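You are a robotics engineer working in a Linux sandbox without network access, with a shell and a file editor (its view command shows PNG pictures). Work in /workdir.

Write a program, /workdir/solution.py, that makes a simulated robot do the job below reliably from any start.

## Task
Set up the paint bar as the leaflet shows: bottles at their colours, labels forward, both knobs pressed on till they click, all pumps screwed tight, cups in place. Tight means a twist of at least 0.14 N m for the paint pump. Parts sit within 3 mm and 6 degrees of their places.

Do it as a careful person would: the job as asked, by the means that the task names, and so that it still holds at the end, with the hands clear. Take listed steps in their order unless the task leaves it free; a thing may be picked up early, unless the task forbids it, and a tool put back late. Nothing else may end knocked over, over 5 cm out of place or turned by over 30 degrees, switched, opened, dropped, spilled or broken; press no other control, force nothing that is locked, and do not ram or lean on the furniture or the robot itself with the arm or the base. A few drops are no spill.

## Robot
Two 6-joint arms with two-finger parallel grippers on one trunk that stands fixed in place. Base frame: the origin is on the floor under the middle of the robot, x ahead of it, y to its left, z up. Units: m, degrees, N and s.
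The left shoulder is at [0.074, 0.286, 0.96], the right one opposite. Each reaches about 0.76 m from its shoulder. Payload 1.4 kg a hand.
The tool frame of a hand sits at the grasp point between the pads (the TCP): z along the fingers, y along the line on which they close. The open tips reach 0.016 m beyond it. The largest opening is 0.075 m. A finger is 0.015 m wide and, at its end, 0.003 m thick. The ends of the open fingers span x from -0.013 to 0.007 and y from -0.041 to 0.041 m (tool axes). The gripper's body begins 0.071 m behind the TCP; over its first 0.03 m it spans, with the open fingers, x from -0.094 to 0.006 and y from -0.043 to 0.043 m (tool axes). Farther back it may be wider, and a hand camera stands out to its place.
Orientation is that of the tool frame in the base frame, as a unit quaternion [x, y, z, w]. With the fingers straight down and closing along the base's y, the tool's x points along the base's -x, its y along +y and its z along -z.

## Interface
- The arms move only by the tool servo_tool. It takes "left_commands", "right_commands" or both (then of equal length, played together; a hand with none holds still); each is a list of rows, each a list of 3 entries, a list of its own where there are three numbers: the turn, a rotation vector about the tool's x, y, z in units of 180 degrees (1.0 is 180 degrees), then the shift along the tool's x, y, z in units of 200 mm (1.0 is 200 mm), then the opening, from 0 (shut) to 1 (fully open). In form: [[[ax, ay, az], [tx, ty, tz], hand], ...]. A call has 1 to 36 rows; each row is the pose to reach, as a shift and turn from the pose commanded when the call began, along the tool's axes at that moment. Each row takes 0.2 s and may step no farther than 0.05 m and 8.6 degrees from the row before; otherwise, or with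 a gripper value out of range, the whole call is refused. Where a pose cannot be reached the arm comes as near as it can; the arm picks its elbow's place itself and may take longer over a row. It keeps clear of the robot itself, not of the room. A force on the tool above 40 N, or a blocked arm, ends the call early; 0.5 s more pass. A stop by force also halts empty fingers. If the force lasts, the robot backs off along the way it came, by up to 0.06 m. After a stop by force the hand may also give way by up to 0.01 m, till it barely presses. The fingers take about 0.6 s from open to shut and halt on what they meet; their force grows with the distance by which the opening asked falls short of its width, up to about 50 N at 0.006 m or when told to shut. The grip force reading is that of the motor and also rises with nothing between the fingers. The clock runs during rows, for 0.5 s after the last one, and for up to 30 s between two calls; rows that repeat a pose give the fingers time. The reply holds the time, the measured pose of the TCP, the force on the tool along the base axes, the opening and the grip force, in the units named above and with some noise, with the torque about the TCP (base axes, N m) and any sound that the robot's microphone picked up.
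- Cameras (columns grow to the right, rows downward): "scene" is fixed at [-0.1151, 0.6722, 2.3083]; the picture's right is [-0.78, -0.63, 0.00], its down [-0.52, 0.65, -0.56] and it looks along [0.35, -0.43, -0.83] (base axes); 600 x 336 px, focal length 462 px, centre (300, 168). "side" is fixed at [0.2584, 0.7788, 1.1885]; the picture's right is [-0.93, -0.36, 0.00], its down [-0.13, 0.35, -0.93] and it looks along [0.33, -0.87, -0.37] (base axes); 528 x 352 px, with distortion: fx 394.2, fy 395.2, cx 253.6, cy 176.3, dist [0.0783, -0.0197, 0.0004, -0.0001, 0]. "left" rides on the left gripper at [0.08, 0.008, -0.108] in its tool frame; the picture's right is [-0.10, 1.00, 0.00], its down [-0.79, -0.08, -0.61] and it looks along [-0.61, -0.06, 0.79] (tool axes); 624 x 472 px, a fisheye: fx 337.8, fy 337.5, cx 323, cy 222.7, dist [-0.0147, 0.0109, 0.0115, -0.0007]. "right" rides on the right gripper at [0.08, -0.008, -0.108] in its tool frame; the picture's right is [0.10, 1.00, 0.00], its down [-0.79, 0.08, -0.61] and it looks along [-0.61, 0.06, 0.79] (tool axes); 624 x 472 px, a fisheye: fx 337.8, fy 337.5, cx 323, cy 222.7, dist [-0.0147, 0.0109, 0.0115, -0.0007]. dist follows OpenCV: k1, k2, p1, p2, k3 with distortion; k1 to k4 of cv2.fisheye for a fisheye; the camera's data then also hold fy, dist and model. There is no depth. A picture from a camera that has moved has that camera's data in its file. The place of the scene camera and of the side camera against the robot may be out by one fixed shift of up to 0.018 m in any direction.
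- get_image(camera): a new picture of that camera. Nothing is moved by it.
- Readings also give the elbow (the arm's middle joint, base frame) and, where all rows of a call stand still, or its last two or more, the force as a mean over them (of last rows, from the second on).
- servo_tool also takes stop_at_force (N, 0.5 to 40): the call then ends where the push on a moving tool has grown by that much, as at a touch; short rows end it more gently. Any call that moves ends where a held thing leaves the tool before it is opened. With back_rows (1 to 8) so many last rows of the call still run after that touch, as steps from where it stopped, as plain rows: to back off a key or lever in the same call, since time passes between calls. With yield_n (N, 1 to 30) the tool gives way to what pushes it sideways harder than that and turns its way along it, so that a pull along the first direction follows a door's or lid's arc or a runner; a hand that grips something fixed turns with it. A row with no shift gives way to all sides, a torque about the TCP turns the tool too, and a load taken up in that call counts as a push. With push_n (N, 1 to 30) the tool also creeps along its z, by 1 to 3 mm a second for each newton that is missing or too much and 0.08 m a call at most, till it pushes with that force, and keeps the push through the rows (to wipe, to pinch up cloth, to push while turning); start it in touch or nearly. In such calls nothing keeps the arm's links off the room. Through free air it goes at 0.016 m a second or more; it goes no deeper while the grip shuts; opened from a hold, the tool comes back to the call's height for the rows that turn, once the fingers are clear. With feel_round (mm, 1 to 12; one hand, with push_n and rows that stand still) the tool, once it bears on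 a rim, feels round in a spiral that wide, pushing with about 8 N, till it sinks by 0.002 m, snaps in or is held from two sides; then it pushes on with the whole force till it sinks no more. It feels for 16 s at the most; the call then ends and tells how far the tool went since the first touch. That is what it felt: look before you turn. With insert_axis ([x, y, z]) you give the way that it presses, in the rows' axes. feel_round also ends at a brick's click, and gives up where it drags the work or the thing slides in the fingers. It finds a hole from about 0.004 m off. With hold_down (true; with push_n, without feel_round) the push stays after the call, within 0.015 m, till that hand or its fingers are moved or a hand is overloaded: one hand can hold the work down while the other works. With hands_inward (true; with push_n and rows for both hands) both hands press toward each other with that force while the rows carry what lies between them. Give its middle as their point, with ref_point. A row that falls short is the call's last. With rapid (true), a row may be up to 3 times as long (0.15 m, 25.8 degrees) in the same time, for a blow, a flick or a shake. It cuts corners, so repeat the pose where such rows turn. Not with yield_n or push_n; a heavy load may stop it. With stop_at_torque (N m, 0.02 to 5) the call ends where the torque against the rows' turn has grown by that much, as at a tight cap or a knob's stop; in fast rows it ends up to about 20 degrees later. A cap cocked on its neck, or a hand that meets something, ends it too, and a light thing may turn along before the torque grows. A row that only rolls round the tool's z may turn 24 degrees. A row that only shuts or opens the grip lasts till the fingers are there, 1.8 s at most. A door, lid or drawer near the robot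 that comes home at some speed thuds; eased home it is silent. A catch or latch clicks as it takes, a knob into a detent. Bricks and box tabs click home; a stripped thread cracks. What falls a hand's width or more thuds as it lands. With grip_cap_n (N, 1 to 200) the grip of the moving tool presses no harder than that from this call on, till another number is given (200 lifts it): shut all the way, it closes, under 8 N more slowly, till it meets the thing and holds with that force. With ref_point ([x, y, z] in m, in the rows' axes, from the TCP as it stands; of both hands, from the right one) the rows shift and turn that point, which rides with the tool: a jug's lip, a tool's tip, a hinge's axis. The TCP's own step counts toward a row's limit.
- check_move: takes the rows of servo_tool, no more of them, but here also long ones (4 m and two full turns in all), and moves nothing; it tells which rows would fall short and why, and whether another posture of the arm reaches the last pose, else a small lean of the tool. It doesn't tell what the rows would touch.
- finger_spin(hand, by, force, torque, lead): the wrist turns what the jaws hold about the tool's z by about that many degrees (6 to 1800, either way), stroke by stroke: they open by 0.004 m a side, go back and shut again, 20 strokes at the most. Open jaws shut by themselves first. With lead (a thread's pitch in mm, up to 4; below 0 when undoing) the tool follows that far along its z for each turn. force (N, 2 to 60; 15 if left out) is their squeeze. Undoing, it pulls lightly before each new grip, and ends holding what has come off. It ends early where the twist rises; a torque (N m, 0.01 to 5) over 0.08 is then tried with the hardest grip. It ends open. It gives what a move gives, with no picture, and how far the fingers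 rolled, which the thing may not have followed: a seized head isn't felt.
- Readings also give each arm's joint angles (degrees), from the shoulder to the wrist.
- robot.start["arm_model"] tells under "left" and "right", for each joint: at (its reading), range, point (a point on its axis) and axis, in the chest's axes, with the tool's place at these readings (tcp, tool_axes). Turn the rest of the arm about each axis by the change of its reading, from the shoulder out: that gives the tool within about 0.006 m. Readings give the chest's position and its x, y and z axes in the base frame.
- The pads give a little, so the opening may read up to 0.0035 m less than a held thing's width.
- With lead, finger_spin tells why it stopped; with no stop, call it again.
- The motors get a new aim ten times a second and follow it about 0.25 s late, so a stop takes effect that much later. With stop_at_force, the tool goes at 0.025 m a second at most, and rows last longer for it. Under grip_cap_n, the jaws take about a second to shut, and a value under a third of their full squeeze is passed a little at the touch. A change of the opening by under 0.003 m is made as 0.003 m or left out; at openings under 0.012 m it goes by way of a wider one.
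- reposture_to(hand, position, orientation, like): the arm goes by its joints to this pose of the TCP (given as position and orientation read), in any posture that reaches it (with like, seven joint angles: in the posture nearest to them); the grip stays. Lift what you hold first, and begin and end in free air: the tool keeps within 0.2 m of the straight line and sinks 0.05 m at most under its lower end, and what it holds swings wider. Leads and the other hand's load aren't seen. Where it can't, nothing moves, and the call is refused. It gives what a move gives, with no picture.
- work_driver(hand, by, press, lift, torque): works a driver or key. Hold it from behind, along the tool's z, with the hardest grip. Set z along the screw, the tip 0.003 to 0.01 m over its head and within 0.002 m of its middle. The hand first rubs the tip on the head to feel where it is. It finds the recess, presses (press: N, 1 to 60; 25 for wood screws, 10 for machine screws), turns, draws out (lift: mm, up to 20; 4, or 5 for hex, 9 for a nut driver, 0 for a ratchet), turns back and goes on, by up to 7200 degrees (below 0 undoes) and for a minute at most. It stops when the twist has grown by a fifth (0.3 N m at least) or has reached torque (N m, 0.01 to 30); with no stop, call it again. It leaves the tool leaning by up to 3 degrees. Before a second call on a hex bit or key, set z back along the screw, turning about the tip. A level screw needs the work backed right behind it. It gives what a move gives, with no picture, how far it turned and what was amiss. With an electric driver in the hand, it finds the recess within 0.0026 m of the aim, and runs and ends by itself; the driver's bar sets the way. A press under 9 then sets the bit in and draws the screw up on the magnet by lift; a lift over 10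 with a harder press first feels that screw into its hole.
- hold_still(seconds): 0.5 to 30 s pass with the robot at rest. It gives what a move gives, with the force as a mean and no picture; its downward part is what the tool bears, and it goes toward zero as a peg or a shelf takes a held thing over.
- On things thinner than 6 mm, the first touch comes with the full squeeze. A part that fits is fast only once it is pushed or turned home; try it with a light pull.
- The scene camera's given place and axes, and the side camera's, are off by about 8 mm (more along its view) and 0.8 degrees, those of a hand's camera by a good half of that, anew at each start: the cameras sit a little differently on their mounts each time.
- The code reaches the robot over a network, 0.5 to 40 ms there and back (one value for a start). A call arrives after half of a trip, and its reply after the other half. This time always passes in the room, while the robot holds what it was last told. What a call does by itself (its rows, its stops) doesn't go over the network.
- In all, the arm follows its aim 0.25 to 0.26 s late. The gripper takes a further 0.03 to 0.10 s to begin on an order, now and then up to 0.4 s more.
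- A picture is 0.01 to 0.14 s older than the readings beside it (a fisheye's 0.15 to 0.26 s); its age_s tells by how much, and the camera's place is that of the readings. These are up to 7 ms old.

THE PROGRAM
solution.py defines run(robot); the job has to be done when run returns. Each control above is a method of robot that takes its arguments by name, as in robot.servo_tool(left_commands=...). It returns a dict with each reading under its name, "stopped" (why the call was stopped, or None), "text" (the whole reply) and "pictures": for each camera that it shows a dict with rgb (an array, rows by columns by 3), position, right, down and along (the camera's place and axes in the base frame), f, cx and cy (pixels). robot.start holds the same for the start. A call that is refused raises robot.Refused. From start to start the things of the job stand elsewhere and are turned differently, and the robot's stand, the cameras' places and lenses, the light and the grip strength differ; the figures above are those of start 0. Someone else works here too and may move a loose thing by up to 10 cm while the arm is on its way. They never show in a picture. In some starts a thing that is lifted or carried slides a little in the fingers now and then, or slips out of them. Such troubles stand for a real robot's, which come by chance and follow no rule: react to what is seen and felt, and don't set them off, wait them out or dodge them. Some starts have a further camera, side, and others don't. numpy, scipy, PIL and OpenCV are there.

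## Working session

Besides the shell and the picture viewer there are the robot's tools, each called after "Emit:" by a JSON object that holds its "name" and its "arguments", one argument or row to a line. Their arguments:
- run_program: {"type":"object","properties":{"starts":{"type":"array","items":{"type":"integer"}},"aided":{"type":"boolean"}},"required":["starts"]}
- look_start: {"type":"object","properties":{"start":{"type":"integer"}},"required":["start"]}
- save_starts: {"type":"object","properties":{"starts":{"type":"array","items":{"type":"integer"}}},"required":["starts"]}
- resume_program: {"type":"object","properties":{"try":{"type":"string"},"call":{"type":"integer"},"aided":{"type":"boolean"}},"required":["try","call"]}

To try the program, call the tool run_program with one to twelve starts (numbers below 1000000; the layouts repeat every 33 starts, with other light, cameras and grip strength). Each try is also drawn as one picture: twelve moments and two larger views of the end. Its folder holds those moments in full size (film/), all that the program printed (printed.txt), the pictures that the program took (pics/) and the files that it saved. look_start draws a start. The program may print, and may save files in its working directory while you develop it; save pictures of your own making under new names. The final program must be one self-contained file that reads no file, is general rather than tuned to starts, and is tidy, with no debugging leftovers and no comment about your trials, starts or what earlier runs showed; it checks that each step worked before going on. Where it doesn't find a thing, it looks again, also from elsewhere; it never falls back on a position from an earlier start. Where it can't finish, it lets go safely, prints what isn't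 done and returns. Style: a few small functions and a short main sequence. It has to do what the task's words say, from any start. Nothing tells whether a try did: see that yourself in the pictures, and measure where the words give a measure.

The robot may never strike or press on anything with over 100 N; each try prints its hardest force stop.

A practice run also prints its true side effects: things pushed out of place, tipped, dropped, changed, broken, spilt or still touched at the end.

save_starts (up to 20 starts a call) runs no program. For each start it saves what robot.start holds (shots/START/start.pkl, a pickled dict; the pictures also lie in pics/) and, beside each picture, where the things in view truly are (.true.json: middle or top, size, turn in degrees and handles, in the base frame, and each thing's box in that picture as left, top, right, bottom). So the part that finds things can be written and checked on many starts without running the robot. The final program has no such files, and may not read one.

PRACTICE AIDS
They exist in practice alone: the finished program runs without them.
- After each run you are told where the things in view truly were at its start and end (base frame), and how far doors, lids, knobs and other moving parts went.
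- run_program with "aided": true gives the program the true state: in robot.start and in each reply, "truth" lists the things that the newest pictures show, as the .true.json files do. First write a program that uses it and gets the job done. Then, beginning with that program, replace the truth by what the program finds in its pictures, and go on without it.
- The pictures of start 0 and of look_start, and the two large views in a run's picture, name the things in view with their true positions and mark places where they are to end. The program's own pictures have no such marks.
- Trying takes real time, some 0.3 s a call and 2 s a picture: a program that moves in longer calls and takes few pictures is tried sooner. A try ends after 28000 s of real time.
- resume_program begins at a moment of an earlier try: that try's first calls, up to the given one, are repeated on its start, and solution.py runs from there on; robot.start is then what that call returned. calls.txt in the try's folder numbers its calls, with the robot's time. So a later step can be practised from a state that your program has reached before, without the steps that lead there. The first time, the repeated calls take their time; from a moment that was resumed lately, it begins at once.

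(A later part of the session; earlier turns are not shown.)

```bash
cd /workdir; cat src/70_planning.py src/65_grips.py src/68_seats.py src/25_kinds.py
```

```text
# ---------------------------------------------------------------- planning

Plan = namedtuple("Plan", "cost arm grip place")
NO_PLAN = Plan(np.inf, None, None, None)


def strain(arm, qs):
    """A cost for coming near the joints' ends, and for leaning far out."""
    room = arm.joints.room(qs)
    return np.where(room > rad(3), 0.12 / np.maximum(room, 0.01) + 2 * np.maximum(qs[..., 1] - rad(48), 0), np.inf)


def tightness(arm, solids, qs, widths):
    """A cost for coming near the solids; the finger tips may come nearest. The narrowest ways are a last resort."""
    centres, radii = arm.balls(qs, widths)
    allowance = np.minimum(0.002 + 0.11 * norm(centres[..., :1, :] - centres, axis=-1), 0.018)
    allowance[..., len(FINGER_BALLS):2 * len(FINGER_BALLS)] = allowance[..., :len(FINGER_BALLS)]
    share = (clearance(solids, centres, radii) / allowance).min(-1)
    return np.where(share > 0.15, 1 / np.clip(share, 0.15, 2) + 5 * (share < 0.4), np.inf)


def rate(world, arm, thing, places, grips, lift, enough=150):
    """What it costs to take or put the thing at each place with each grip: (places, grips).
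    The likeliest grips are rated first, till enough good ones are found."""
    tools, solids = places[:, None] @ grips["pose"], world.obstacles(thing, *world.arms)
    widths = np.stack([grips[key] for key in ("opening", "opening", "width", "width")], 1)

    def postures(pairs):
        T = tools[tuple(pairs.T)]
        return arm.joints.solve(np.stack([T, T @ BACK_OFF, shifted(T, UP * lift), shifted(T, UP * lift / 2)], 1))

    outermost = hand_balls(grips["opening"])[:, OUTERMOST]
    lowest = ((outermost[..., :3] * tools[..., None, 2, :3]).sum(-1) - outermost[..., 3]).min(-1) + tools[..., 2, 3]
    pairs = np.argwhere((lowest > TABLE) & (arm.joints.room(arm.joints.solve(tools)) > 0))
    qs, (strains, rated) = postures(pairs), np.full((2, len(places), len(grips)), np.inf)
    strains[tuple(pairs.T)] = strain(arm, qs).max(-1) + np.where(abs(qs - qs[:, :1]).max((-1, -2)) < 1, 0, np.inf)
    pairs = np.stack(np.broadcast_arrays(np.arange(len(places)), np.argsort(strains + grips["cost"], 1).T), -1).reshape(-1, 2)
    pairs = pairs[np.isfinite(strains[tuple(pairs.T)])]
    for _ in range(20):
        part, pairs = np.split(pairs[(rated < 6).sum(1)[pairs[:, 0]] < max(enough / len(places), 4)], [300])
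        if len(part):
            rated[tuple(part.T)] = strains[tuple(part.T)] + tightness(arm, solids, postures(part), widths[part[:, 1]]).max(-1)
    return rated


def pick_lift(thing):
    """How far a thing is raised straight up: a pump that hangs must clear its hole."""
    if thing.name == "pump" and lean(thing.pose) < 1:
        return 0.125
    return 0.01 if thing.name in ("pump", "knob") else 0.03


def taking_costs(world, arm, thing, grips):
    """After a setback chance has a say, so that the same grip is not tried over and over."""
    chance = 0.7 * min(world.setbacks, 2) * world.rng.random(len(grips))
    return rate(world, arm, thing, thing.pose[None], as_taken(grips), pick_lift(thing))[0] + grips["cost"] + chance


def free_places(world, thing, keep_out=(), count=1500, tries=15000):
    """Random poses in which the thing could rest on the table or a tray, well clear of the others."""
    rng, shape, middle = world.rng, thing.shape, world.base.pose[1, 3]
    rests = np.array([group[0] for group in thing.kind.rests])
    if thing.name == "pump":
        roll = np.arctan2(thing.pose[2, 1], -thing.pose[2, 0])
        rests = lying(0) @ at(yaw=np.r_[rad([-61, 61]), np.sign(roll) * np.clip(abs(roll), rad(61), rad(120))])
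    yaws = np.where(rng.random(tries) < 0.25, rng.choice((0, np.pi), tries), rng.uniform(-np.pi, np.pi, tries))
    places = at(world.edge + rng.uniform(0.04, 0.32, tries), middle + rng.uniform(-0.5, 0.5, tries), 0, yaws) @ rng.choice(rests, tries)
    skins = apply(places, shape.skin[::1 + len(shape.skin) // 40])
    floors = world.floor(np.concatenate([skins + (x, y, 0) for x, y in ((0.012, 0.012), (-0.012, -0.012))], 1))
    level = (np.ptp(floors, axis=1) == 0) & (skins[..., 0].min(1) > world.edge + 0.02) & (abs(skins[..., 1] - middle).max(1) < 0.52)
    places = shifted(places[level], np.outer(floors[level, 0] - apply(places[level], shape.skin)[..., 2].min(1), UP))
    solids = world.solids(thing, *world.arms, *world.named("left tray", "right tray"))
    return places[clearance([*solids, *keep_out], apply(places, shape.skin[::1 + len(shape.skin) // 60])).min(1) > 0.018][:count]


def best_of(costs, count):
    return np.argsort(costs)[:min(count, np.isfinite(costs).sum())]


def assorted(world, costs, count):
    """So many of the cheaper choices, but not all alike."""
    return best_of(costs + np.where(costs > np.sort(costs)[:count // 3].max(), world.rng.uniform(0, 2.5, len(costs)), 0), count)


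def plans(world, thing, places, lift, final):
    """The best way to bring the thing to each of the places in one go."""
    found = [Plan(np.inf, None, None, place) for place in places]
    for arm in world.arms:
        grips = GRIPS[thing.name][GRIPS[thing.name]["final"] >= final]
        taking = taking_costs(world, arm, thing, grips)
        if len(some := assorted(world, taking, 150 if final else 45)):
            costs = rate(world, arm, thing, places, grips[some], lift) + taking[some]
            found = [Plan(row.min(), arm, grips[some[row.argmin()]], old.place) if row.min() < old.cost else old
                     for row, old in zip(costs, found)]
    return found


def prospects(world, thing, places, seats, lift):
    """What it would cost to seat the thing from each of the places. A poor place counts by how like a good one it is."""
    onward, grips = np.full(len(places), 20.0), GRIPS[thing.name][GRIPS[thing.name]["final"]]
    for arm in world.arms:
        putting = rate(world, arm, thing, seats[::1 + len(seats) // 12], grips, lift, 1500).min(0) + grips["cost"]
        if len(some := assorted(world, putting, 300)) > 2:
            onward = np.minimum(onward, np.sort(rate(world, arm, thing, places, grips[some], 0.03) + putting[some], 1)[:, 2])
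    poses = (places[:, :3] * (1, 0, 3, 10)).reshape(len(places), -1)
    return np.minimum(onward, (onward + 6 + cdist(poses, poses)).min(1))


def plan_move(world, thing, seats, lift, fair):
    """The best way to bring the thing to one of its seats or, if that costs more than is fair, to a place from
    which it can get there. Tells also whether it is the former."""
    direct = min(plans(world, thing, seats, lift, True), key=lambda plan: plan.cost)
    if direct.cost < fair:
        return direct, True
    steps = sorted(plans(world, thing, free_places(world, thing), 0.03, False), key=lambda plan: (not plan.arm, plan.cost > 7))
    steps = steps[:240] + steps[240:][-80:]
    if not any(plan.arm for plan in steps):
        return direct, True
    totals = prospects(world, thing, np.array([plan.place for plan in steps]), seats, lift) + [0.5 * plan.cost for plan in steps]
    return (direct, True) if direct.cost < totals.min() + 1 else (steps[totals.argmin()], False)


def plan_stroke(world, thing, grips, way, lift):
    """The grip with which the thing can be moved farthest along a way from where it is, and that part of the way."""
    best = NO_PLAN
    for arm in world.arms:
        some = grips[assorted(world, rate(world, arm, thing, thing.pose[None], grips, lift)[0] + grips["cost"], 60)]
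        shut = some.copy()
        shut["opening"] = some["width"]
        ending, passing = (rate(world, arm, thing, way, each, 0.01, np.inf) for each in (some, shut))
        passing[1:][abs(np.diff(arm.joints.solve(way[:, None] @ some["pose"]), axis=0)).max(-1) > 0.4] = np.inf
        fits = np.logical_and.accumulate(passing < 4) & (ending < 4)
        costs = np.where(fits, np.arange(len(way))[::-1, None] + some["cost"] + ending + ending[0], np.inf)[1:]
        if costs.size and costs.min() < best.cost:
            last, grip = np.unravel_index(costs.argmin(), costs.shape)
            best = Plan(costs.min(), arm, some[grip], way[:last + 2])
    return best


def upright(arm, qs):
    """The nearest joint readings at which the arm's load does not lean."""
    tools = arm.joints.place(qs)
    axis = (tools @ arm.load.local)[..., :3, 2]
    turn = unit(np.cross(axis, UP)) * np.arccos(np.clip(axis[..., 2:], -1, 1))
    return arm.joints.solve(nudged(tools, np.concatenate([turn, 0 * turn], -1)))


class Router:
    """Finds a way for an arm and its load between two postures, by straight legs between a few stops."""

    def __init__(self, world, arm, goal):
        self.arm, self.rng, self.solids = arm, world.rng, world.obstacles(arm, arm.load)
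        self.level = arm.load and arm.load.name in (*COLOURS, "plate", "rail", "cup")
        self.ends = np.array([arm.joints.q, goal])
        self.end_centres, radii = self.balls(self.ends)
        self.end_room = clearance(self.solids, self.end_centres, radii)

    def balls(self, qs):
        centres, radii = self.arm.balls(qs)
        if not self.arm.load:
            return centres, radii
        skin = self.arm.load.shape.skin[::1 + len(self.arm.load.shape.skin) // 90]
        return np.concatenate([centres, apply(self.arm.joints.place(qs) @ self.arm.load.local, skin)], 1), np.r_[radii, 0 * skin[:, 0]]

    def free(self, qs):
        """Whether the postures keep a margin, which may shrink towards what the two ends have."""
        centres, radii = self.balls(qs)
        near_ends = np.minimum(0.7 * self.end_room, self.end_room - 0.002) + 7 * self.margin * norm(centres[:, None] - self.end_centres, axis=-1)
        fits = (clearance(self.solids, centres, radii) > np.minimum(near_ends.min(1), self.margin)).all(1)
        return fits & (self.arm.joints.room(qs) > min(rad(1), self.arm.joints.room(self.ends).min() - 0.01))

    def leg(self, a, b):
        path = np.linspace(a, b, int(abs(b - a) @ (30, 30, 22, 14, 10, 8)) + 3)
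        if self.level:
            level, shares = upright(self.arm, path), np.linspace(0, 1, len(path))[:, None]
            path = level + (1 - shares) * (a - level[0]) + shares * (b - level[-1])
        if abs(np.diff(path, axis=0)).max() < 0.25 and self.free(path[::4]).all() and self.free(path).all():
            return path[1:]

    def stops(self, count):
        """The two ends, postures raised and drawn back from them, and such postures at random in between."""
        def raised(qs, up, back):
            tools = self.arm.joints.place(qs)
            inward = unit((shoulder(self.arm.side) - tools[:, :3, 3]) * (1, 1, 0))
            return shifted(tools, UP * up + inward * back)

        near = [raised(self.ends, up, back) for up in (0.04, 0.08, 0.13) for back in (0, up / 2)]
        near += [self.arm.joints.place(self.ends) @ at(z=-back) for back in (0.04, 0.09)]
        near += [shifted(raised(self.ends, 0.015, 0), aside) for aside in self.rng.normal(size=(count // 12, 3)) * (0.06, 0.06, 0)]
        shares, scatter, up, back = self.rng.uniform((-0.3, 0.02, -0.05, -0.05), (1.3, 0.6, 0.28, 0.15), (count, 1, 4)).transpose(2, 0, 1)
        drawn = self.ends[0] + shares.clip(0, 1) * (self.ends[1] - self.ends[0]) + self.rng.normal(size=(count, 6)) * scatter ** 2
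        qs = self.arm.joints.solve(np.concatenate([*near, raised(drawn, up.clip(0), back.clip(0))]))
        qs = upright(self.arm, qs) if self.level else qs
        return np.r_[self.ends, qs[self.free(qs)]]

    def route(self):
        for count, self.margin, power in ((30, 0.022, 1.1), (120, 0.018, 1.4), (180, 0.011, 2), (360, 0.006, 2)):
            stops, legs = self.stops(count), {}
            lengths = cdist(*[stops * (3, 3, 2, 1.5, 1, 1)] * 2) ** power + 0.6
            for _ in range(4 * count):
                before, way = dijkstra(lengths, indices=1, return_predecessors=True)[1], [0]
                while before[way[-1]] >= 0:
                    way.append(before[way[-1]])
                pairs = list(zip(way, way[1:]))
                for pair in pairs:
                    if pair not in legs:
                        legs[pair] = self.leg(*stops[list(pair)])
                    if legs[pair] is None:
                        lengths[pair] = lengths[pair[::-1]] = np.inf
                        break
                else:
                    if pairs:
                        return [legs[pair] for pair in pairs]
                    break


def leaves_room(world, arm, qs, other_qs):
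    """Whether the postures keep clear of the room and of the other arm in its postures, truly and as the robot reads them."""
    other = world.other(arm)
    truly = [(Balls(*other.balls(q)), np.eye(4)) for q in other_qs] + world.obstacles(*world.arms)
    read = [(Balls(*arm_balls(other.side, q, other.width)), np.eye(4)) for q in other_qs]
    return np.minimum(clearance(truly, *arm.balls(qs)), clearance(read, *arm_balls(arm.side, qs, arm.width))).min(1) > 0.026


def viewpoints(world, arm, points, solids, liking, other_qs):
    """Joint readings from which the arm's camera sees the points well, the best first.
    liking(sights, distances) gives a cost for the directions and lengths of the lines of sight."""
    azimuth, tilt, roll, distance = grid(rad(np.arange(0, 360, 20)), rad([0, 20, 40, 60]), rad(np.arange(-90, 91, 45)), (0.17, 0.22, 0.28, 0.36))
    tools = tool_pose(np.zeros(3), azimuth, tilt, roll)
    sights = tools[:, :3, :3] @ unit(np.array([-0.25, 0, 1]))
    eyes = points.mean(0) - distance[:, None] * sights
    qs = arm.joints.solve(shifted(tools, eyes - apply(tools, arm.camera.local[:3, 3])))
    costs = 0.3 * strain(arm, qs) + liking(sights, distance) + 0.05 * norm(qs - arm.joints.q, axis=1)
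    some = best_of(costs, 400)
    some = some[leaves_room(world, arm, qs[some], [world.other(arm).joints.q, *other_qs])][:40]
    hidden = np.array([1 - unhidden(eyes[k], points, solids).mean() for k in some])
    return qs[some[np.argsort(costs[some] + 4 * hidden)]]


# ---------------------------------------------------------------- ways to hold the things

GRIP = np.dtype([("pose", float, (4, 4)), ("width", float), ("opening", float), ("cost", float), ("final", bool), ("skew", float)])
ROUND = np.arange(0, 360, 10)


def grips(point, depth, width, opening, azimuths, tilts, rolls=(0, 180), best=0, cost=0.0, final=True, skews=(0,)):
    """Grips in a thing's own axes (mm, degrees), with the finger tips this deep past the point.
    The point is turned by each azimuth. Those that are not final only serve to lay the thing elsewhere.
    Fingers that come skew swing the thing round as they shut."""
    azimuth, tilt, roll, skew = grid(azimuths, tilts, rolls, skews)
    found = np.zeros(len(tilt), GRIP)
    points = rot(2, rad(azimuth)) @ np.array(point) / 1e3
    found["pose"] = tool_pose(points, rad(azimuth), rad(tilt), rad(roll)) @ at(z=depth / 1e3 - 0.016)
    found["width"], found["opening"], found["final"], found["skew"] = width / 1e3, opening / 1e3, final, rad(skew)
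    found["cost"] = cost + abs(tilt - best) / 60 + abs(skew) / 12
    return found


def as_taken(grips):
    """The grips as the fingers come to them."""
    taken = grips.copy()
    taken["pose"] = grips["pose"] @ at(yaw=grips["skew"])
    return taken


def usable(shape, *families):
    """The grips in which the hand, but for its finger tips, is clear of the thing, both shut and open."""
    found = np.concatenate(families)
    for version, key, room in ((np.copy, "width", 0.004), (as_taken, "opening", 0.0)):
        balls = hand_balls(found[key] + room)
        free = clearance([(shape, np.eye(4))], apply(version(found)["pose"], balls[..., :3]), balls[..., 3])
        found = found[((free > np.clip(-0.1 * balls[..., 2] - 0.002, 0.0005, 0.01)) | (balls[..., 2] > 0.004)).all(1)]
    return found


GRIPS = {
    "base": usable(BASE, *[grips((way * BACK_ROW, 0, 24), 9, 16.6, 42, [90 * way], (0, 15, 30, 45)) for way in (1, -1)],
                   *[grips((x, way * 61.4, 24), 9, 11.3, 36, [90 - 90 * way], (0, 15, 30, 45), cost=0.5) for way in (1, -1) for x in (33, -33)]),
    **{colour: usable(BOTTLES[colour], *[grips((0, 0, 123.5), 10, 22, 50, ROUND, [tilt], best=20) for tilt in (0, 15, 30, 45, 60, 75, 88)])
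       for colour in COLOURS},
    "plate": usable(PLATE, grips((0, 0, 4), 5, 42, 62, (0, 180), (0, 10, 20, 30, 45))),
    "knob": usable(KNOB, *[grips((0, 0, 3), depth, 18.4, 36, ROUND, np.arange(0, 140, 10), best=45, cost=cost) for depth, cost in ((6.5, 0), (3.5, 0.5))],
                   grips((0, 0, 0), 5, 29, 44, ROUND, [90], (90, 270), best=90, cost=1, final=False)),
    "pump": usable(PUMP, *[grips((0, 0, z), depth, 33, 50, ROUND, np.arange(0, 130, 10), best=30, cost=cost) for z, depth, cost in ((0, 9, 0), (2, 4, 0.4))],
                   *[grips((0, 0, z), 4.5, width, width + 18, ROUND, np.arange(30, 151, 15), best=90, cost=cost, final=False)
                     for z, width, cost in ((-22, 12, 0.5), (-55, 6, 1), (30, 21, 1))],
                   *[grips((0, 0, z), 4, 6, 20, ROUND, np.arange(30, 151, 10), best=90, cost=cost, final=False, skews=(-26, -13, 0, 13, 26))
                     for z, cost in ((-78, 1.2), (-100, 1.5))],
                   grips((-12, 0, 0), 4, 18, 28, ROUND, [90], (90, 270), best=90, cost=1, final=False)),
    "rail": usable(RAIL, grips((0, 0, 10), 4, 46, 66, (0, 180), (0, 15, 30, 45), final=False),
                   grips((2, 0, 16), 6, 32, 44, (90, 270), (0, 20, 40, 45, 50), best=45),
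                   *[grips((x, y, 16), 6, 6, 20, (0, 180), (0, 15, 30), cost=0.5) for x in (33, -33) for y in (20, -20)]),
    "cup": usable(CUP, grips((0, 0, 29), 7, 38, 53, ROUND, (0, 15, 30, 45), best=15),
                  grips((0, 0, 24), 6, 37.5, 53, ROUND, (45, 55, 65), best=15, cost=1),
                  *[grips((0, 0, z), 6, width, 53, ROUND, tilts, best=90, cost=2, final=False)
                    for z, width, tilts in ((20, 37, (75, 90, 105)), (12, 34.5, (120, 135, 150)))]),
}
# From above, with the wrist over the thing: the shut fingers just over a knob, and the grips that turn a pump.
WORKING_GRIPS = {
    "knob": usable(KNOB, grips((0, 0, 14.5), -5, 0, 0, ROUND, (5, 10, 15, 25), [0], best=10)),
    "pump": usable(Shape(PUMP.solids, bulges=[Prism(None, 12, 18, 26, 35, 21.5)]),
                   grips((0, 0, 3), 5, 33, 45, ROUND, (5, 15, 25, 35), [0], best=15),
                   grips((-2, 0, 30), 4, 21, 34, (-20, -10, 0, 10, 20, 160, 170, 180, 190, 200), (5, 15, 25, 35), [0], best=15, cost=9)),
}


# Where each thing belongs on the base: its poses there, and the mouths that it passes on its way in, the highest
# first. For each: how far over its place the thing is then, the point that enters first (from the thing's origin, in
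# the base's axes), and the play. A square thing is hooked in by a corner, and drawn aside with a force (N).
Seat = namedtuple("Seat", "name poses mouths draw", defaults=[0.0])
Mouth = namedtuple("Mouth", "rim foot play", defaults=[0.0015])
STATION_XS, POST_XS, BACK_Y, FRONT_Y = (np.array(mm) / 1e3 for mm in (STATIONS, POSTS, BACK_ROW, FRONT_ROW))
SEATS = (
    *[Seat(colour, at([x], BACK_Y, 0.008), [Mouth(0.016, (0.024, -0.024, 0))], 1.0) for colour, x in zip(COLOURS, STATION_XS)],
    Seat("plate", at(0, BACK_Y, 0.1175) @ turns(2), [Mouth(0.0335, (0, 0, 0))]),
    *[Seat("knob", at(x, BACK_Y, 0.1415) @ turns(36), [Mouth(0.024, (0, 0, -0.0145))]) for x in POST_XS],
    *[Seat("pump", at(x, BACK_Y, 0.1447) @ turns(36), [Mouth(0.107, (0, 0, -0.1075), 0.004), Mouth(0.0085, (0, 0, -0.009))]) for x in STATION_XS],
    Seat("rail", at(0, FRONT_Y, 0.018) @ turns(2), [Mouth(0.006, (0.13, -0.023, 0))], 2.5),
    *[Seat("cup", at(x, FRONT_Y, 0.023) @ turns(12), [Mouth(0.011, (0, 0, 0))]) for x in STATION_XS[::-1]],
)
PARTS = {seat.name for seat in SEATS}


def turns(count, span=360):
    return at(yaw=rad(span) * np.arange(count) / count)


def lying(z, lean=90):
    return pose(rot(1, rad(lean)), (0, 0, z))


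# A kind of thing: how many there are, groups of poses in which it may rest (but for x and y), a point that
# shows a telling paint, how many places to try, the edge support that proves it, how far it may lean
# (degrees), how far to the left of the base it is laid out, its weight (N), and how it may lie after a fall.
Kind = namedtuple("Kind", "shape number rests key seeds proof lean sides weight fallen", defaults=[0.0, []])
TABLE, TRAY_TOP = 0.74, 0.746
STANDING = at(z=0.743)
LEFT, RIGHT, MIDDLE = (0.0, 0.62), (-0.62, -0.08), (-0.25, 0.25)
KINDS = {
    "base": Kind(BASE, 1, [turns(72) @ at(z=TABLE)], ((33, -59, 24), "red"), 250, 0.4, 0.05, MIDDLE, 6.0),
    "left tray": Kind(TRAY, 1, [turns(1) @ at(z=TABLE)], ((0, 0, 6), "tray"), 2000, 0.2, 0.05, (0.15, 0.5)),
    "right tray": Kind(TRAY, 1, [turns(1) @ at(z=TABLE)], ((0, 0, 6), "tray"), 2000, 0.2, 0.05, (-0.5, -0.15)),
    "rack": Kind(RACK, 1, [turns(36, 180) @ at(z=TRAY_TOP)], ((0, 0, 105), "wood"), 1200, 0.33, 0.2, RIGHT),
    **{colour: Kind(BOTTLES[colour], 1, [turns(6, 90) @ STANDING], ((0, 0, 80), colour), 1500 if colour == "white" else 200, 0.3, 0.5, LEFT,
                    2.7, [turns(24) @ lying(0.767)]) for colour in COLOURS[::-1]},
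    "plate": Kind(PLATE, 1, [turns(36, 180) @ at(z=0.753)], ((0, 0, 8), "wood"), 1500, 0.35, 1, RIGHT, 0.5),
    "rail": Kind(RAIL, 1, [turns(36, 180) @ STANDING], ((0, 0, 16), "slate"), 900, 0.35, 1.5, (-0.15, 0.6), 1.0),
    "leaflet": Kind(LEAFLET, 1, [turns(1) @ lying(TABLE, -65)], ((10, 0, 0), "white"), 2000, 0.2, 4, MIDDLE),
    "cup": Kind(CUP, 4, [turns(1) @ STANDING], ((0, 0, 20), "cup"), 3000, 0.4, 3, LEFT,
                0.0, [turns(12) @ lying(0.758, 82), turns(1) @ lying(0.775, 180)]),
    "knob": Kind(KNOB, 2, [turns(9, 180) @ lying(0.754), turns(1) @ at(z=0.76)], ((0, 0, 0), "teal"), 150, 0.5, 2, RIGHT),
    "pump": Kind(PUMP, 4, [turns(36) @ lying(0.76), turns(1) @ at(z=0.86), turns(6) @ lying(0.856, 15)], ((0, 0, 0), "black"), 500, 0.33, 5, RIGHT, 0.25),
}
```

```bash
cd /workdir; cat src/40_belief.py src/50_finding.py; cat w/ed.py w/build.py w/h.py
```

```text
# ---------------------------------------------------------------- what the robot believes

def spread(turn, shift):
    """The covariance of a nudge from its spreads in degrees and millimetres."""
    return np.diag(np.r_[rad(turn) * np.ones(3), np.array(shift) * np.ones(3) / 1e3]) ** 2


class Belief:
    """A Kalman filter over the errors of the joints, the cameras' mounts and the things' poses."""

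    def __init__(self):
        self.cov, self.frames = np.zeros((0, 0)), []

    def enrol(self, frame, cov):
        frame.block = slice(len(self.cov), len(self.cov) + len(cov))
        self.cov = np.pad(self.cov, (0, len(cov)))
        self.frames.append(frame)
        self.loosen(frame, cov)

    def loosen(self, frame, cov, keep=1.0):
        """Adds doubt about a frame, and keeps the given share of its old error."""
        self.cov[frame.block] *= np.reshape(keep, (-1, 1))
        self.cov[:, frame.block] *= keep
        self.cov[frame.block, frame.block] += cov

    def doubt(self, slope):
        return slope @ self.cov @ slope.T

    def absorb(self, slope, doubt, found):
        gain = self.cov @ slope.T @ np.linalg.inv(np.eye(6) + found.information @ doubt)
        steps = gain @ found.pull
        self.cov -= gain @ found.information @ slope @ self.cov
        self.cov = (self.cov + self.cov.T) / 2
        for frame in self.frames:
            frame.correct(steps[frame.block])


class Frame:
    """Something that rides on its parent, or stands in the room, at a pose that is not known exactly."""

    def __init__(self, belief, parent, local, cov):
        self.belief, self.parent, self.local = belief, parent, local
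        belief.enrol(self, cov)

    @property
    def pose(self):
        return self.parent.pose @ self.local if self.parent else self.local

    def correct(self, step):
        self.local = nudged(self.local, step)

    def slope(self, point):
        """How the errors nudge a frame that rides on this one at the point."""
        slope = self.parent.slope(point) if self.parent else np.zeros((6, len(self.belief.cov)))
        R = self.parent.pose[:3, :3] if self.parent else np.eye(3)
        slope[:, self.block] += np.block([[R, 0 * R], [np.cross(R.T, point - self.pose[:3, 3]).T, R]])
        return slope

    def put(self, parent, T, cov):
        """Starts afresh at a pose in the room, with a doubt in the room's axes."""
        self.parent, self.local = parent, inv(parent.pose) @ T if parent else T
        R = np.kron(np.eye(2), parent.pose[:3, :3] if parent else np.eye(3))
        self.belief.loosen(self, R.T @ cov @ R, keep=0.0)


class Joints:
    """Where an arm truly is: its stand and its joints' zeros are off, it sags, it has slack, and its turret has play."""

    ZERO, SAG = rad([0.3, 0.5, 0.5, 2.8, 1.8, 2.8]), rad([0, 0.06, 0.15, 0.4, 0.4, 0.1])
    SLACK, PLAY = rad(0.12), rad(0.14)

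    def __init__(self, belief, side, q):
        self.belief, self.side, self.q, self.lag, self.errors = belief, side, q, 0.0, np.zeros(18)
        self.stand = Frame(belief, None, at(*shoulder(side)), spread(0.5, (6, 4, 3)))
        belief.enrol(self, np.diag(np.r_[self.ZERO, self.SAG, np.full(6, self.SLACK)]) ** 2)
        self.correct(0)

    def basis(self, q):
        return np.c_[np.eye(6), np.diag(weight_torques(self.side, q)), np.eye(6)]

    def correct(self, step):
        self.errors += step
        self.mix, self.foot = self.basis(self.q), self.stand.pose @ at(*-shoulder(self.side))
        self.bias = self.mix @ self.errors - self.lag * np.eye(6)[0]
        self.pose = self.place(self.q)

    def place(self, q):
        """The tool's true pose at these readings."""
        return self.foot @ forward(self.side, q + self.bias)

    def solve(self, T):
        """The readings at which the tool truly has this pose."""
        return inverse(self.side, inv(self.foot) @ T) - self.bias

    def room(self, q):
        """How far the readings are from the joints' ends, which come sooner where a joint's zero is off."""
        shift = 1.5 * self.bias
        return np.minimum(q + np.minimum(shift, 0) - JOINT_MIN, JOINT_MAX - q - np.maximum(shift, 0)).min(-1)

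    def slope(self, point):
        slope = self.stand.slope(point)
        slope[:, self.block] = jacobian(self.side, self.q + self.bias, apply(inv(self.foot), point)) @ self.mix
        return slope

    def lag_at(self, q):
        return np.clip(self.lag + q[0] - self.q[0], -self.PLAY, self.PLAY)

    def stand_at(self, q, lag=None):
        """Takes a new reading; the farther the arm has moved, the less is left of its old slack."""
        keep = np.exp(-norm(q - self.q) / 1.5 - min(norm(q - self.q), 0.02))
        shares = np.r_[np.ones(12), np.full(6, keep)]
        self.belief.loosen(self, np.diag((1 - shares ** 2) * self.SLACK ** 2), shares)
        self.q, self.lag = q, self.lag_at(q) if lag is None else lag
        self.correct((shares - 1) * self.errors)


# ---------------------------------------------------------------- finding things

def probes(shape):
    """Points that should show the shape's paints, points round it that should not, and their weights."""
    rng, inside, outside = np.random.default_rng(0), {}, []
    for prism in (*shape.solids, *shape.marks):
        if prism.paint in (None, "steel"):
            continue
        low = max(prism.z0, prism.z1 - 0.004) if prism.crisp else prism.z0
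        points = np.c_[prism.middle + 0.75 * prism.half * rng.uniform(-1, 1, (40, 2)), rng.uniform(low, prism.z1, 40)]
        for mark in shape.marks if prism.crisp else ():
            if mark.round:
                points = points[norm(points[:, :2] - mark.middle, axis=1) > mark.corner + 0.002]
        inside.setdefault(prism.paint, []).extend(points[:int(4 + 16 / len(shape.solids) ** 2 + 80 * (2 * prism.half.max() + prism.z1 - low))])
        ring = np.concatenate([prism.ring(z, 0.007) for z in (low, (low + prism.z1) / 2, prism.z1)])
        ring = rng.permutation(ring[shape.distance(ring) > 0.006]) if len(ring) else ring
        outside += [(point, PAINT[prism.paint]) for point in ring[:int(5 + 24 / len(shape.solids) ** 2 + 120 * prism.half.max())]]
    rows = [(point, PAINT[paint], 1 / len(points) / len(inside)) for paint, points in inside.items() for point in points]
    rows += [(point, paint, -0.7 / len(outside)) for point, paint in outside]
    return [np.array(column) for column in zip(*rows)]


def agreement(views, points, paints):
    votes, shown = np.sum([view.votes(points.astype(np.float32), paints) for view in views], 0)
    return votes / (shown + 0.3)


def distinct(poses, scores, count, shift, turn):
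    """The indices of the best poses that differ from each other by this shift or turn."""
    kept, left = [], np.argsort(-scores)
    while len(left) and len(kept) < count:
        kept.append(left[0])
        same_turn = (np.einsum("nij,ij->n", poses[left, :3, :3], poses[left[0], :3, :3]) - 1) / 2 > np.cos(turn)
        left = left[~same_turn | (norm(poses[left, :3, 3] - poses[left[0], :3, 3], axis=1) > shift)]
    return kept


def hunches(views, kind, rests, spots, count):
    """Poses near the spots (x, y) at which the pictures' colours suit this kind of thing."""
    points, paints, weights = probes(kind.shape)
    keys, rng = apply(rests, np.array(kind.key[0]) / 1e3), np.random.default_rng(0)
    hits = agreement(views, np.c_[spots, np.full(len(spots), keys[0, 2])], PAINT[kind.key[1]])
    seeds = spots[[k for k in np.argsort(-hits)[:kind.seeds] if hits[k] > 0.15]]
    poses = (at(*seeds.T)[:, None] @ shifted(rests, keys * (-1, -1, 0))).reshape(-1, 4, 4)
    jitter = np.r_[rad([kind.lean ** 2 / 6, kind.lean ** 2 / 6, 3 + kind.lean]), 0.003, 0.003, min(kind.lean, 3) / 2e3]
    for share, keep in ((4, 2500), (1, 6 * count), (1, 4 * count), (1, 3 * count), (1, 2 * count), (1, count)):
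        if not len(poses):
            break
        scores = agreement(views, apply(poses, points[::share]), paints[::share]) @ weights[::share]
        poses = poses[np.argsort(-scores)[:keep] if share > 1 else distinct(poses, scores, keep, 0.014, rad(40))]
        if share == 1 and keep > count:
            steps = rng.normal(size=(24, 6)) * jitter * keep / count / 4 * (np.arange(24) > 0)[:, None]
            poses = nudged(np.tile(poses, (24, 1, 1)), np.repeat(steps, len(poses), 0))
    return poses


def label_sign(view, T, others):
    """Above zero where the bottle's front shows print, below where it is plain."""
    points = apply(T, np.stack(grid(np.linspace(-0.012, 0.012, 7), [-0.024], np.linspace(0.04, 0.072, 14)), 1))
    facing, seen = -T[:3, 1] @ unit(view.camera[:3, 3] - points[0]), view.sees(points, others).reshape(7, 14).all(1)
    if facing < 0.2 or seen.sum() < 3:
        return 0.0
    light = np.log(view.colours(view.pixels(points)).mean(-1) + 10).reshape(7, 14)[seen]
    return seen.mean() * facing * np.clip(np.median(abs(light[:, 2:] - light[:, :-2]).mean(1)) / 0.06 - 1, -1, 1)


def hole_sign(view, T, others):
    """Above zero where the knob's lower end is dark in its middle, below where it is plain."""
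    points = apply(T, np.concatenate([apply(turns(8), (radius, 0, -0.0145)) for radius in (0.0015, 0.0054)]))
    facing = -T[:3, 2] @ unit(view.camera[:3, 3] - points[0])
    if facing < 0.3 or not view.sees(points, others).all():
        return 0.0
    middle, rim = np.log(view.colours(view.pixels(points))[:, 1:].mean(-1) + 3).reshape(2, 8)
    return facing ** 2 * np.clip((np.median(rim) - middle.mean()) / 0.12 - 1, -1, 1)


def corner_sign(view, T, others):
    """Above zero where the knob's lower end fills the corners of its outline better than the upper one, which is chamfered."""
    sight = unit(apply(inv(T), view.camera[:3, 3]))
    end, limb, outward, along = grid((-1, 1), (-1, 1), (-0.003, 0, 0.003), (-0.0005, 0, 0.0005))
    points = apply(T, np.outer(limb * (0.0084 + outward + along), unit(np.cross(sight, UP))) + np.outer(end * (0.0137 + outward - along), UP))
    inner, corner, outer = np.moveaxis(tint(view.colours(view.pixels(points)), view.table)[:, 0].reshape(2, 2, 3, 3).mean(-1), -1, 0)
    usable = (view.sees(points, others).reshape(2, 2, 9).all(-1) & (outer - inner > 0.25)).all(0)
    fills = np.clip((outer - corner) / np.maximum(outer - inner, 0.25), 0, 1)
    return max(1 - 2 * sight[2] ** 2, 0) * np.clip((fills[0] - fills[1]) @ usable, -0.6, 0.6) / 2


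def end_sign(view, T, others):
    return (hole_sign(view, T, others) + corner_sign(view, T, others)) * min(0.22 / norm(view.camera[:3, 3] - T[:3, 3]), 1) ** 3


def spout_signs(view, poses, others):
    """Above zero where the pump's spout shows black between lighter flanks, below where something else shows there.
    Where a pump or an arm is behind it, black tells nothing."""
    eye, line = view.camera[:3, 3], apply(poses, np.linspace((0.015, 0, 0.031), (0.025, 0, 0.031), 5))
    points = line + np.multiply.outer((0, 0.009, -0.009, 0.003, -0.003), unit(np.cross(eye - line, poses[:, None, :3, 0])))
    dark = [(PUMP, poses[0])] + [each for each in others if each[0] is PUMP or isinstance(each[0], Balls)]
    clear = unhidden(eye, (2.5 * points - 1.5 * eye).reshape(-1, 3), dark).reshape(points.shape[:-1])
    tints = tint(view.colours(view.pixels(points[:3])), view.table) - PAINT_MEAN[PAINT["black"]]
    middle, *flanks = np.clip(3.2 - 5 * tints[..., 2], 0, 1) * np.clip(2 - 10 * norm(tints[..., :2], axis=-1), 0, 1)
    blot = np.minimum(middle, (flanks * clear[1:3]).sum(0) / np.maximum(clear[1:3].sum(0), 1))
    seen = view.sees(line.reshape(-1, 3), others).reshape(middle.shape) & clear[3:].all(0)
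    return (seen * (middle - 0.35 - 0.65 * blot)).mean(1) * (0.4 + abs(unit(eye - poses[0, :3, 3]) @ poses[0, :3, 2]))


def one_by_one(sign):
    return lambda view, poses, others: np.array([sign(view, T, others) for T in poses])


# The ways round that the outline does not tell apart, and the sign that does.
SIGNS = {"knob": (pose(rot(0, [0, np.pi])), one_by_one(end_sign)), "pump": (turns(36), spout_signs),
         **dict.fromkeys(COLOURS, (turns(4), one_by_one(label_sign)))}
FACES = {"knob": (0, 0, -1), "pump": (0, 0, 1), **dict.fromkeys(COLOURS, (0, -1, 0))}


def sub(f,*pairs):
    p=f'/workdir/src/{f}.py'; s=open(p).read()
    for a,b in zip(pairs[::2],pairs[1::2]):
        assert s.count(a)==1,(f,s.count(a),a); s=s.replace(a,b)
    open(p,'w').write(s)
def swap(f,start,end,new):
    p=f'/workdir/src/{f}.py'; s=open(p).read(); a=s.index(start); b=s.index(end,a+1) if end else len(s)
    open(p,'w').write(s[:a]+new+s[b:])
import glob
def source(upto='99'): return ''.join(open(f).read() for f in sorted(glob.glob('/workdir/src/*.py')) if f.split('/')[-1][:2]<=upto)
if __name__=='__main__':
    import sys
    s=source()
    if sys.argv[1]!='final': s='''__name__ = 'sol'
import sys
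class _M:
    def __getattr__(s, n):
        if n not in globals(): raise AttributeError(n)
        return globals()[n]
sys.modules['sol'] = _M()
'''+s+open('/workdir/w/h.py').read()+open(sys.argv[1]).read()
    compile(s,'solution.py','exec'); open('/workdir/solution.py','w').write(s)


# ---- dev harness
import os, pickle, time, sys, traceback
np.set_printoptions(suppress=True, linewidth=170, precision=1)
for _v in list(globals().values()):
    if isinstance(_v, type) and _v.__module__ == '<run_path>': _v.__module__ = 'sol'
START = int(os.getcwd().split('start')[-1].split('_')[0])
class Spy:
    def __init__(s, robot, n=0): s.r, s.start, s.n, s.t, s.truth, s.f = robot, robot.start, n, robot.start.get('t', 0), robot.start.get('truth', []), open('log.txt', 'w')
    def __getattr__(s, name):
        if name == 'Refused': return s.r.Refused
        def call(**k):
            r = getattr(s.r, name)(**k); s.n += 1; s.t = r.get('t', s.t); s.last = r
            if r.get('truth'): s.truth = r['truth']
            side = 'left' if 'left_commands' in k or k.get('hand') == 'left' else 'right'
            if name == 'servo_tool': FR.append((side, k[side + '_commands'], read_tool(r, side), r.get('stopped'), r[side + '_contact_force'], r[side + '_ft_torque'], dict(CTX)))
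            if name == 'get_image': s.f.write(f"{s.n} pic {k['camera']}\n")
            else:
                extra = ' '.join(l for l in r['text'].split('\n') if l and not l.startswith(('left', 'right', 'chest', 't:', 'truth', '{', ' ', 'stopped')))[:400]
                s.f.write(f"{s.n} t={s.t:.1f} {name[:6]} {side[0]} rows={len(k.get(side + '_commands', []))} {({a: b for a, b in k.items() if 'commands' not in a}) or ''} p={1e3 * np.array(r[side + '_position'])} F={r[side + '_contact_force']} M={r[side + '_ft_torque']} w={1e3 * r[side + '_width']:.1f} {(r.get('stopped') or '')[:70]} {extra}\n")
            s.f.flush(); return r
        return call
def say(*a):
    print(*a); SPY.f.write('## ' + ' '.join(map(str, a)) + '\n')
def note(*a): SPY.f.write('#  ' + ' '.join(map(str, a)) + '\n')
def save(world, tag, loud=True):
    for a in world.arms: a.robot = None
    pickle.dump((world, SPY.n), open(f'ck_{tag}.pkl', 'wb'))
    for a in world.arms: a.robot = SPY
    pickle.dump(FR, open('fr.pkl', 'wb')); note(f'[{tag}] call {SPY.n} t={SPY.t:.0f} cpu={time.process_time():.0f}')
    if loud: print(f'{tag[:2]}{SPY.n}', end=' ')
def begin(robot):
    """A fresh world, or the one saved at the moment that is resumed (named in /workdir/w/resume.txt)."""
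    global SPY
    if robot.start.get('t', 0) < 1:
        SPY = Spy(robot); FR.append({s: read_tool(robot.start, s) for s in SIDES}); return World(SPY)
    class U(pickle.Unpickler):
        def find_class(s, m, n): return globals()[n] if n in globals() and not m.startswith(('numpy', 'scipy')) else super().find_class(m, n)
    world, n = U(open(dict(l.split() for l in open('/workdir/w/resume.txt'))[str(START)], 'rb')).load(); SPY = Spy(robot, n)
    for a in world.arms: a.robot = SPY
    for t in world.known: t.kind = KINDS[t.name]; t.shape = t.kind.shape
    return world
def true_of(world, thing):
    """The truth entry nearest to a thing, and the belief's error against the base (mm, base axes)."""
    B = [t for t in SPY.truth if 'base' in t['name']]
    m = [t for t in SPY.truth if thing.name in t['name'] and (thing.name != 'cup' or 'rail' not in t['name'])]
    if not B or not m: return None
    TB = at(*B[0]['centre'][:2], B[0]['foot_top_z'][0], rad(B[0]['yaw'])); mine = apply(inv(world.base.pose), thing.middle)
    t = min(m, key=lambda t: norm(apply(inv(TB), np.array(t['centre'])) - mine)); c = apply(inv(TB), np.array(t['centre']))
    return f"{thing.name} true {1e3 * c} yaw {wrap(t['yaw'] - B[0]['yaw'], 360):.0f} tilt {t['tilt']} z {t['foot_top_z']} | mine {1e3 * mine} yaw {deg(heading(inv(world.base.pose) @ thing.pose)):.1f} tilt {deg(lean(thing.pose)):.1f}"
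_match, _look, FOUND = World.match, World.look, []
def _m(self, view, thing, slips=(0,)):
    global VIEW; VIEW = view; before = thing.pose; f = _match(self, view, thing, slips); FOUND.append((thing, f, before)); return f
def _l(self, arm, *things):
    FOUND.clear(); state = pickle.dumps([(t.name, t.pose, self.belief.doubt(t.slope(t.pose[:3, 3]) - arm.camera.slope(t.pose[:3, 3]))) for t in self.things]); r = _look(self, arm, *things); v = VIEW
    pickle.dump((v.rgb, v.free, v.dist, v.focal, v.middle, v.table, v.camera, [(t.name, t.pose) for t in self.things], state, [(b.centres, b.radii) for b, _ in v.screens], arm.pose, arm.width), open(f'v_{SPY.n}.pkl', 'wb'))
    note('look', SPY.n, arm.side[0], ' '.join('%s %.2f/%d%s(%.0f)' % (t.name[:3], f.support, f.count, '' if t.proved_by(f) else '!', 1e3 * norm(gap(b, f.pose)[3:])) for t, f, b in FOUND if f.count and (t in things or t.missed or t.parent)))
    return r
World.match, World.look = _m, _l
_follow, FR, CTX = Arm.follow, [], {}
def _f(self, path, pace=0.04, push=None, spot=None):
    CTX.update(load=self.load and (self.load.name, self.load.local), push=push, aim=path[-1]); n = SPY.n
    try: _follow(self, path, pace, push, spot)
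    finally:
        CTX.clear(); g = gap(forward(self.side, path[-1]), forward(self.side, self.joints.q))
        if SPY.n > n: SPY.f.seek(SPY.f.tell() - 1); SPY.f.write(f" err={1e3 * g[3:]} {deg(norm(g[:3])):.1f} {'' if push is None else 'P%s' % push}\n")
Arm.follow = _f
```

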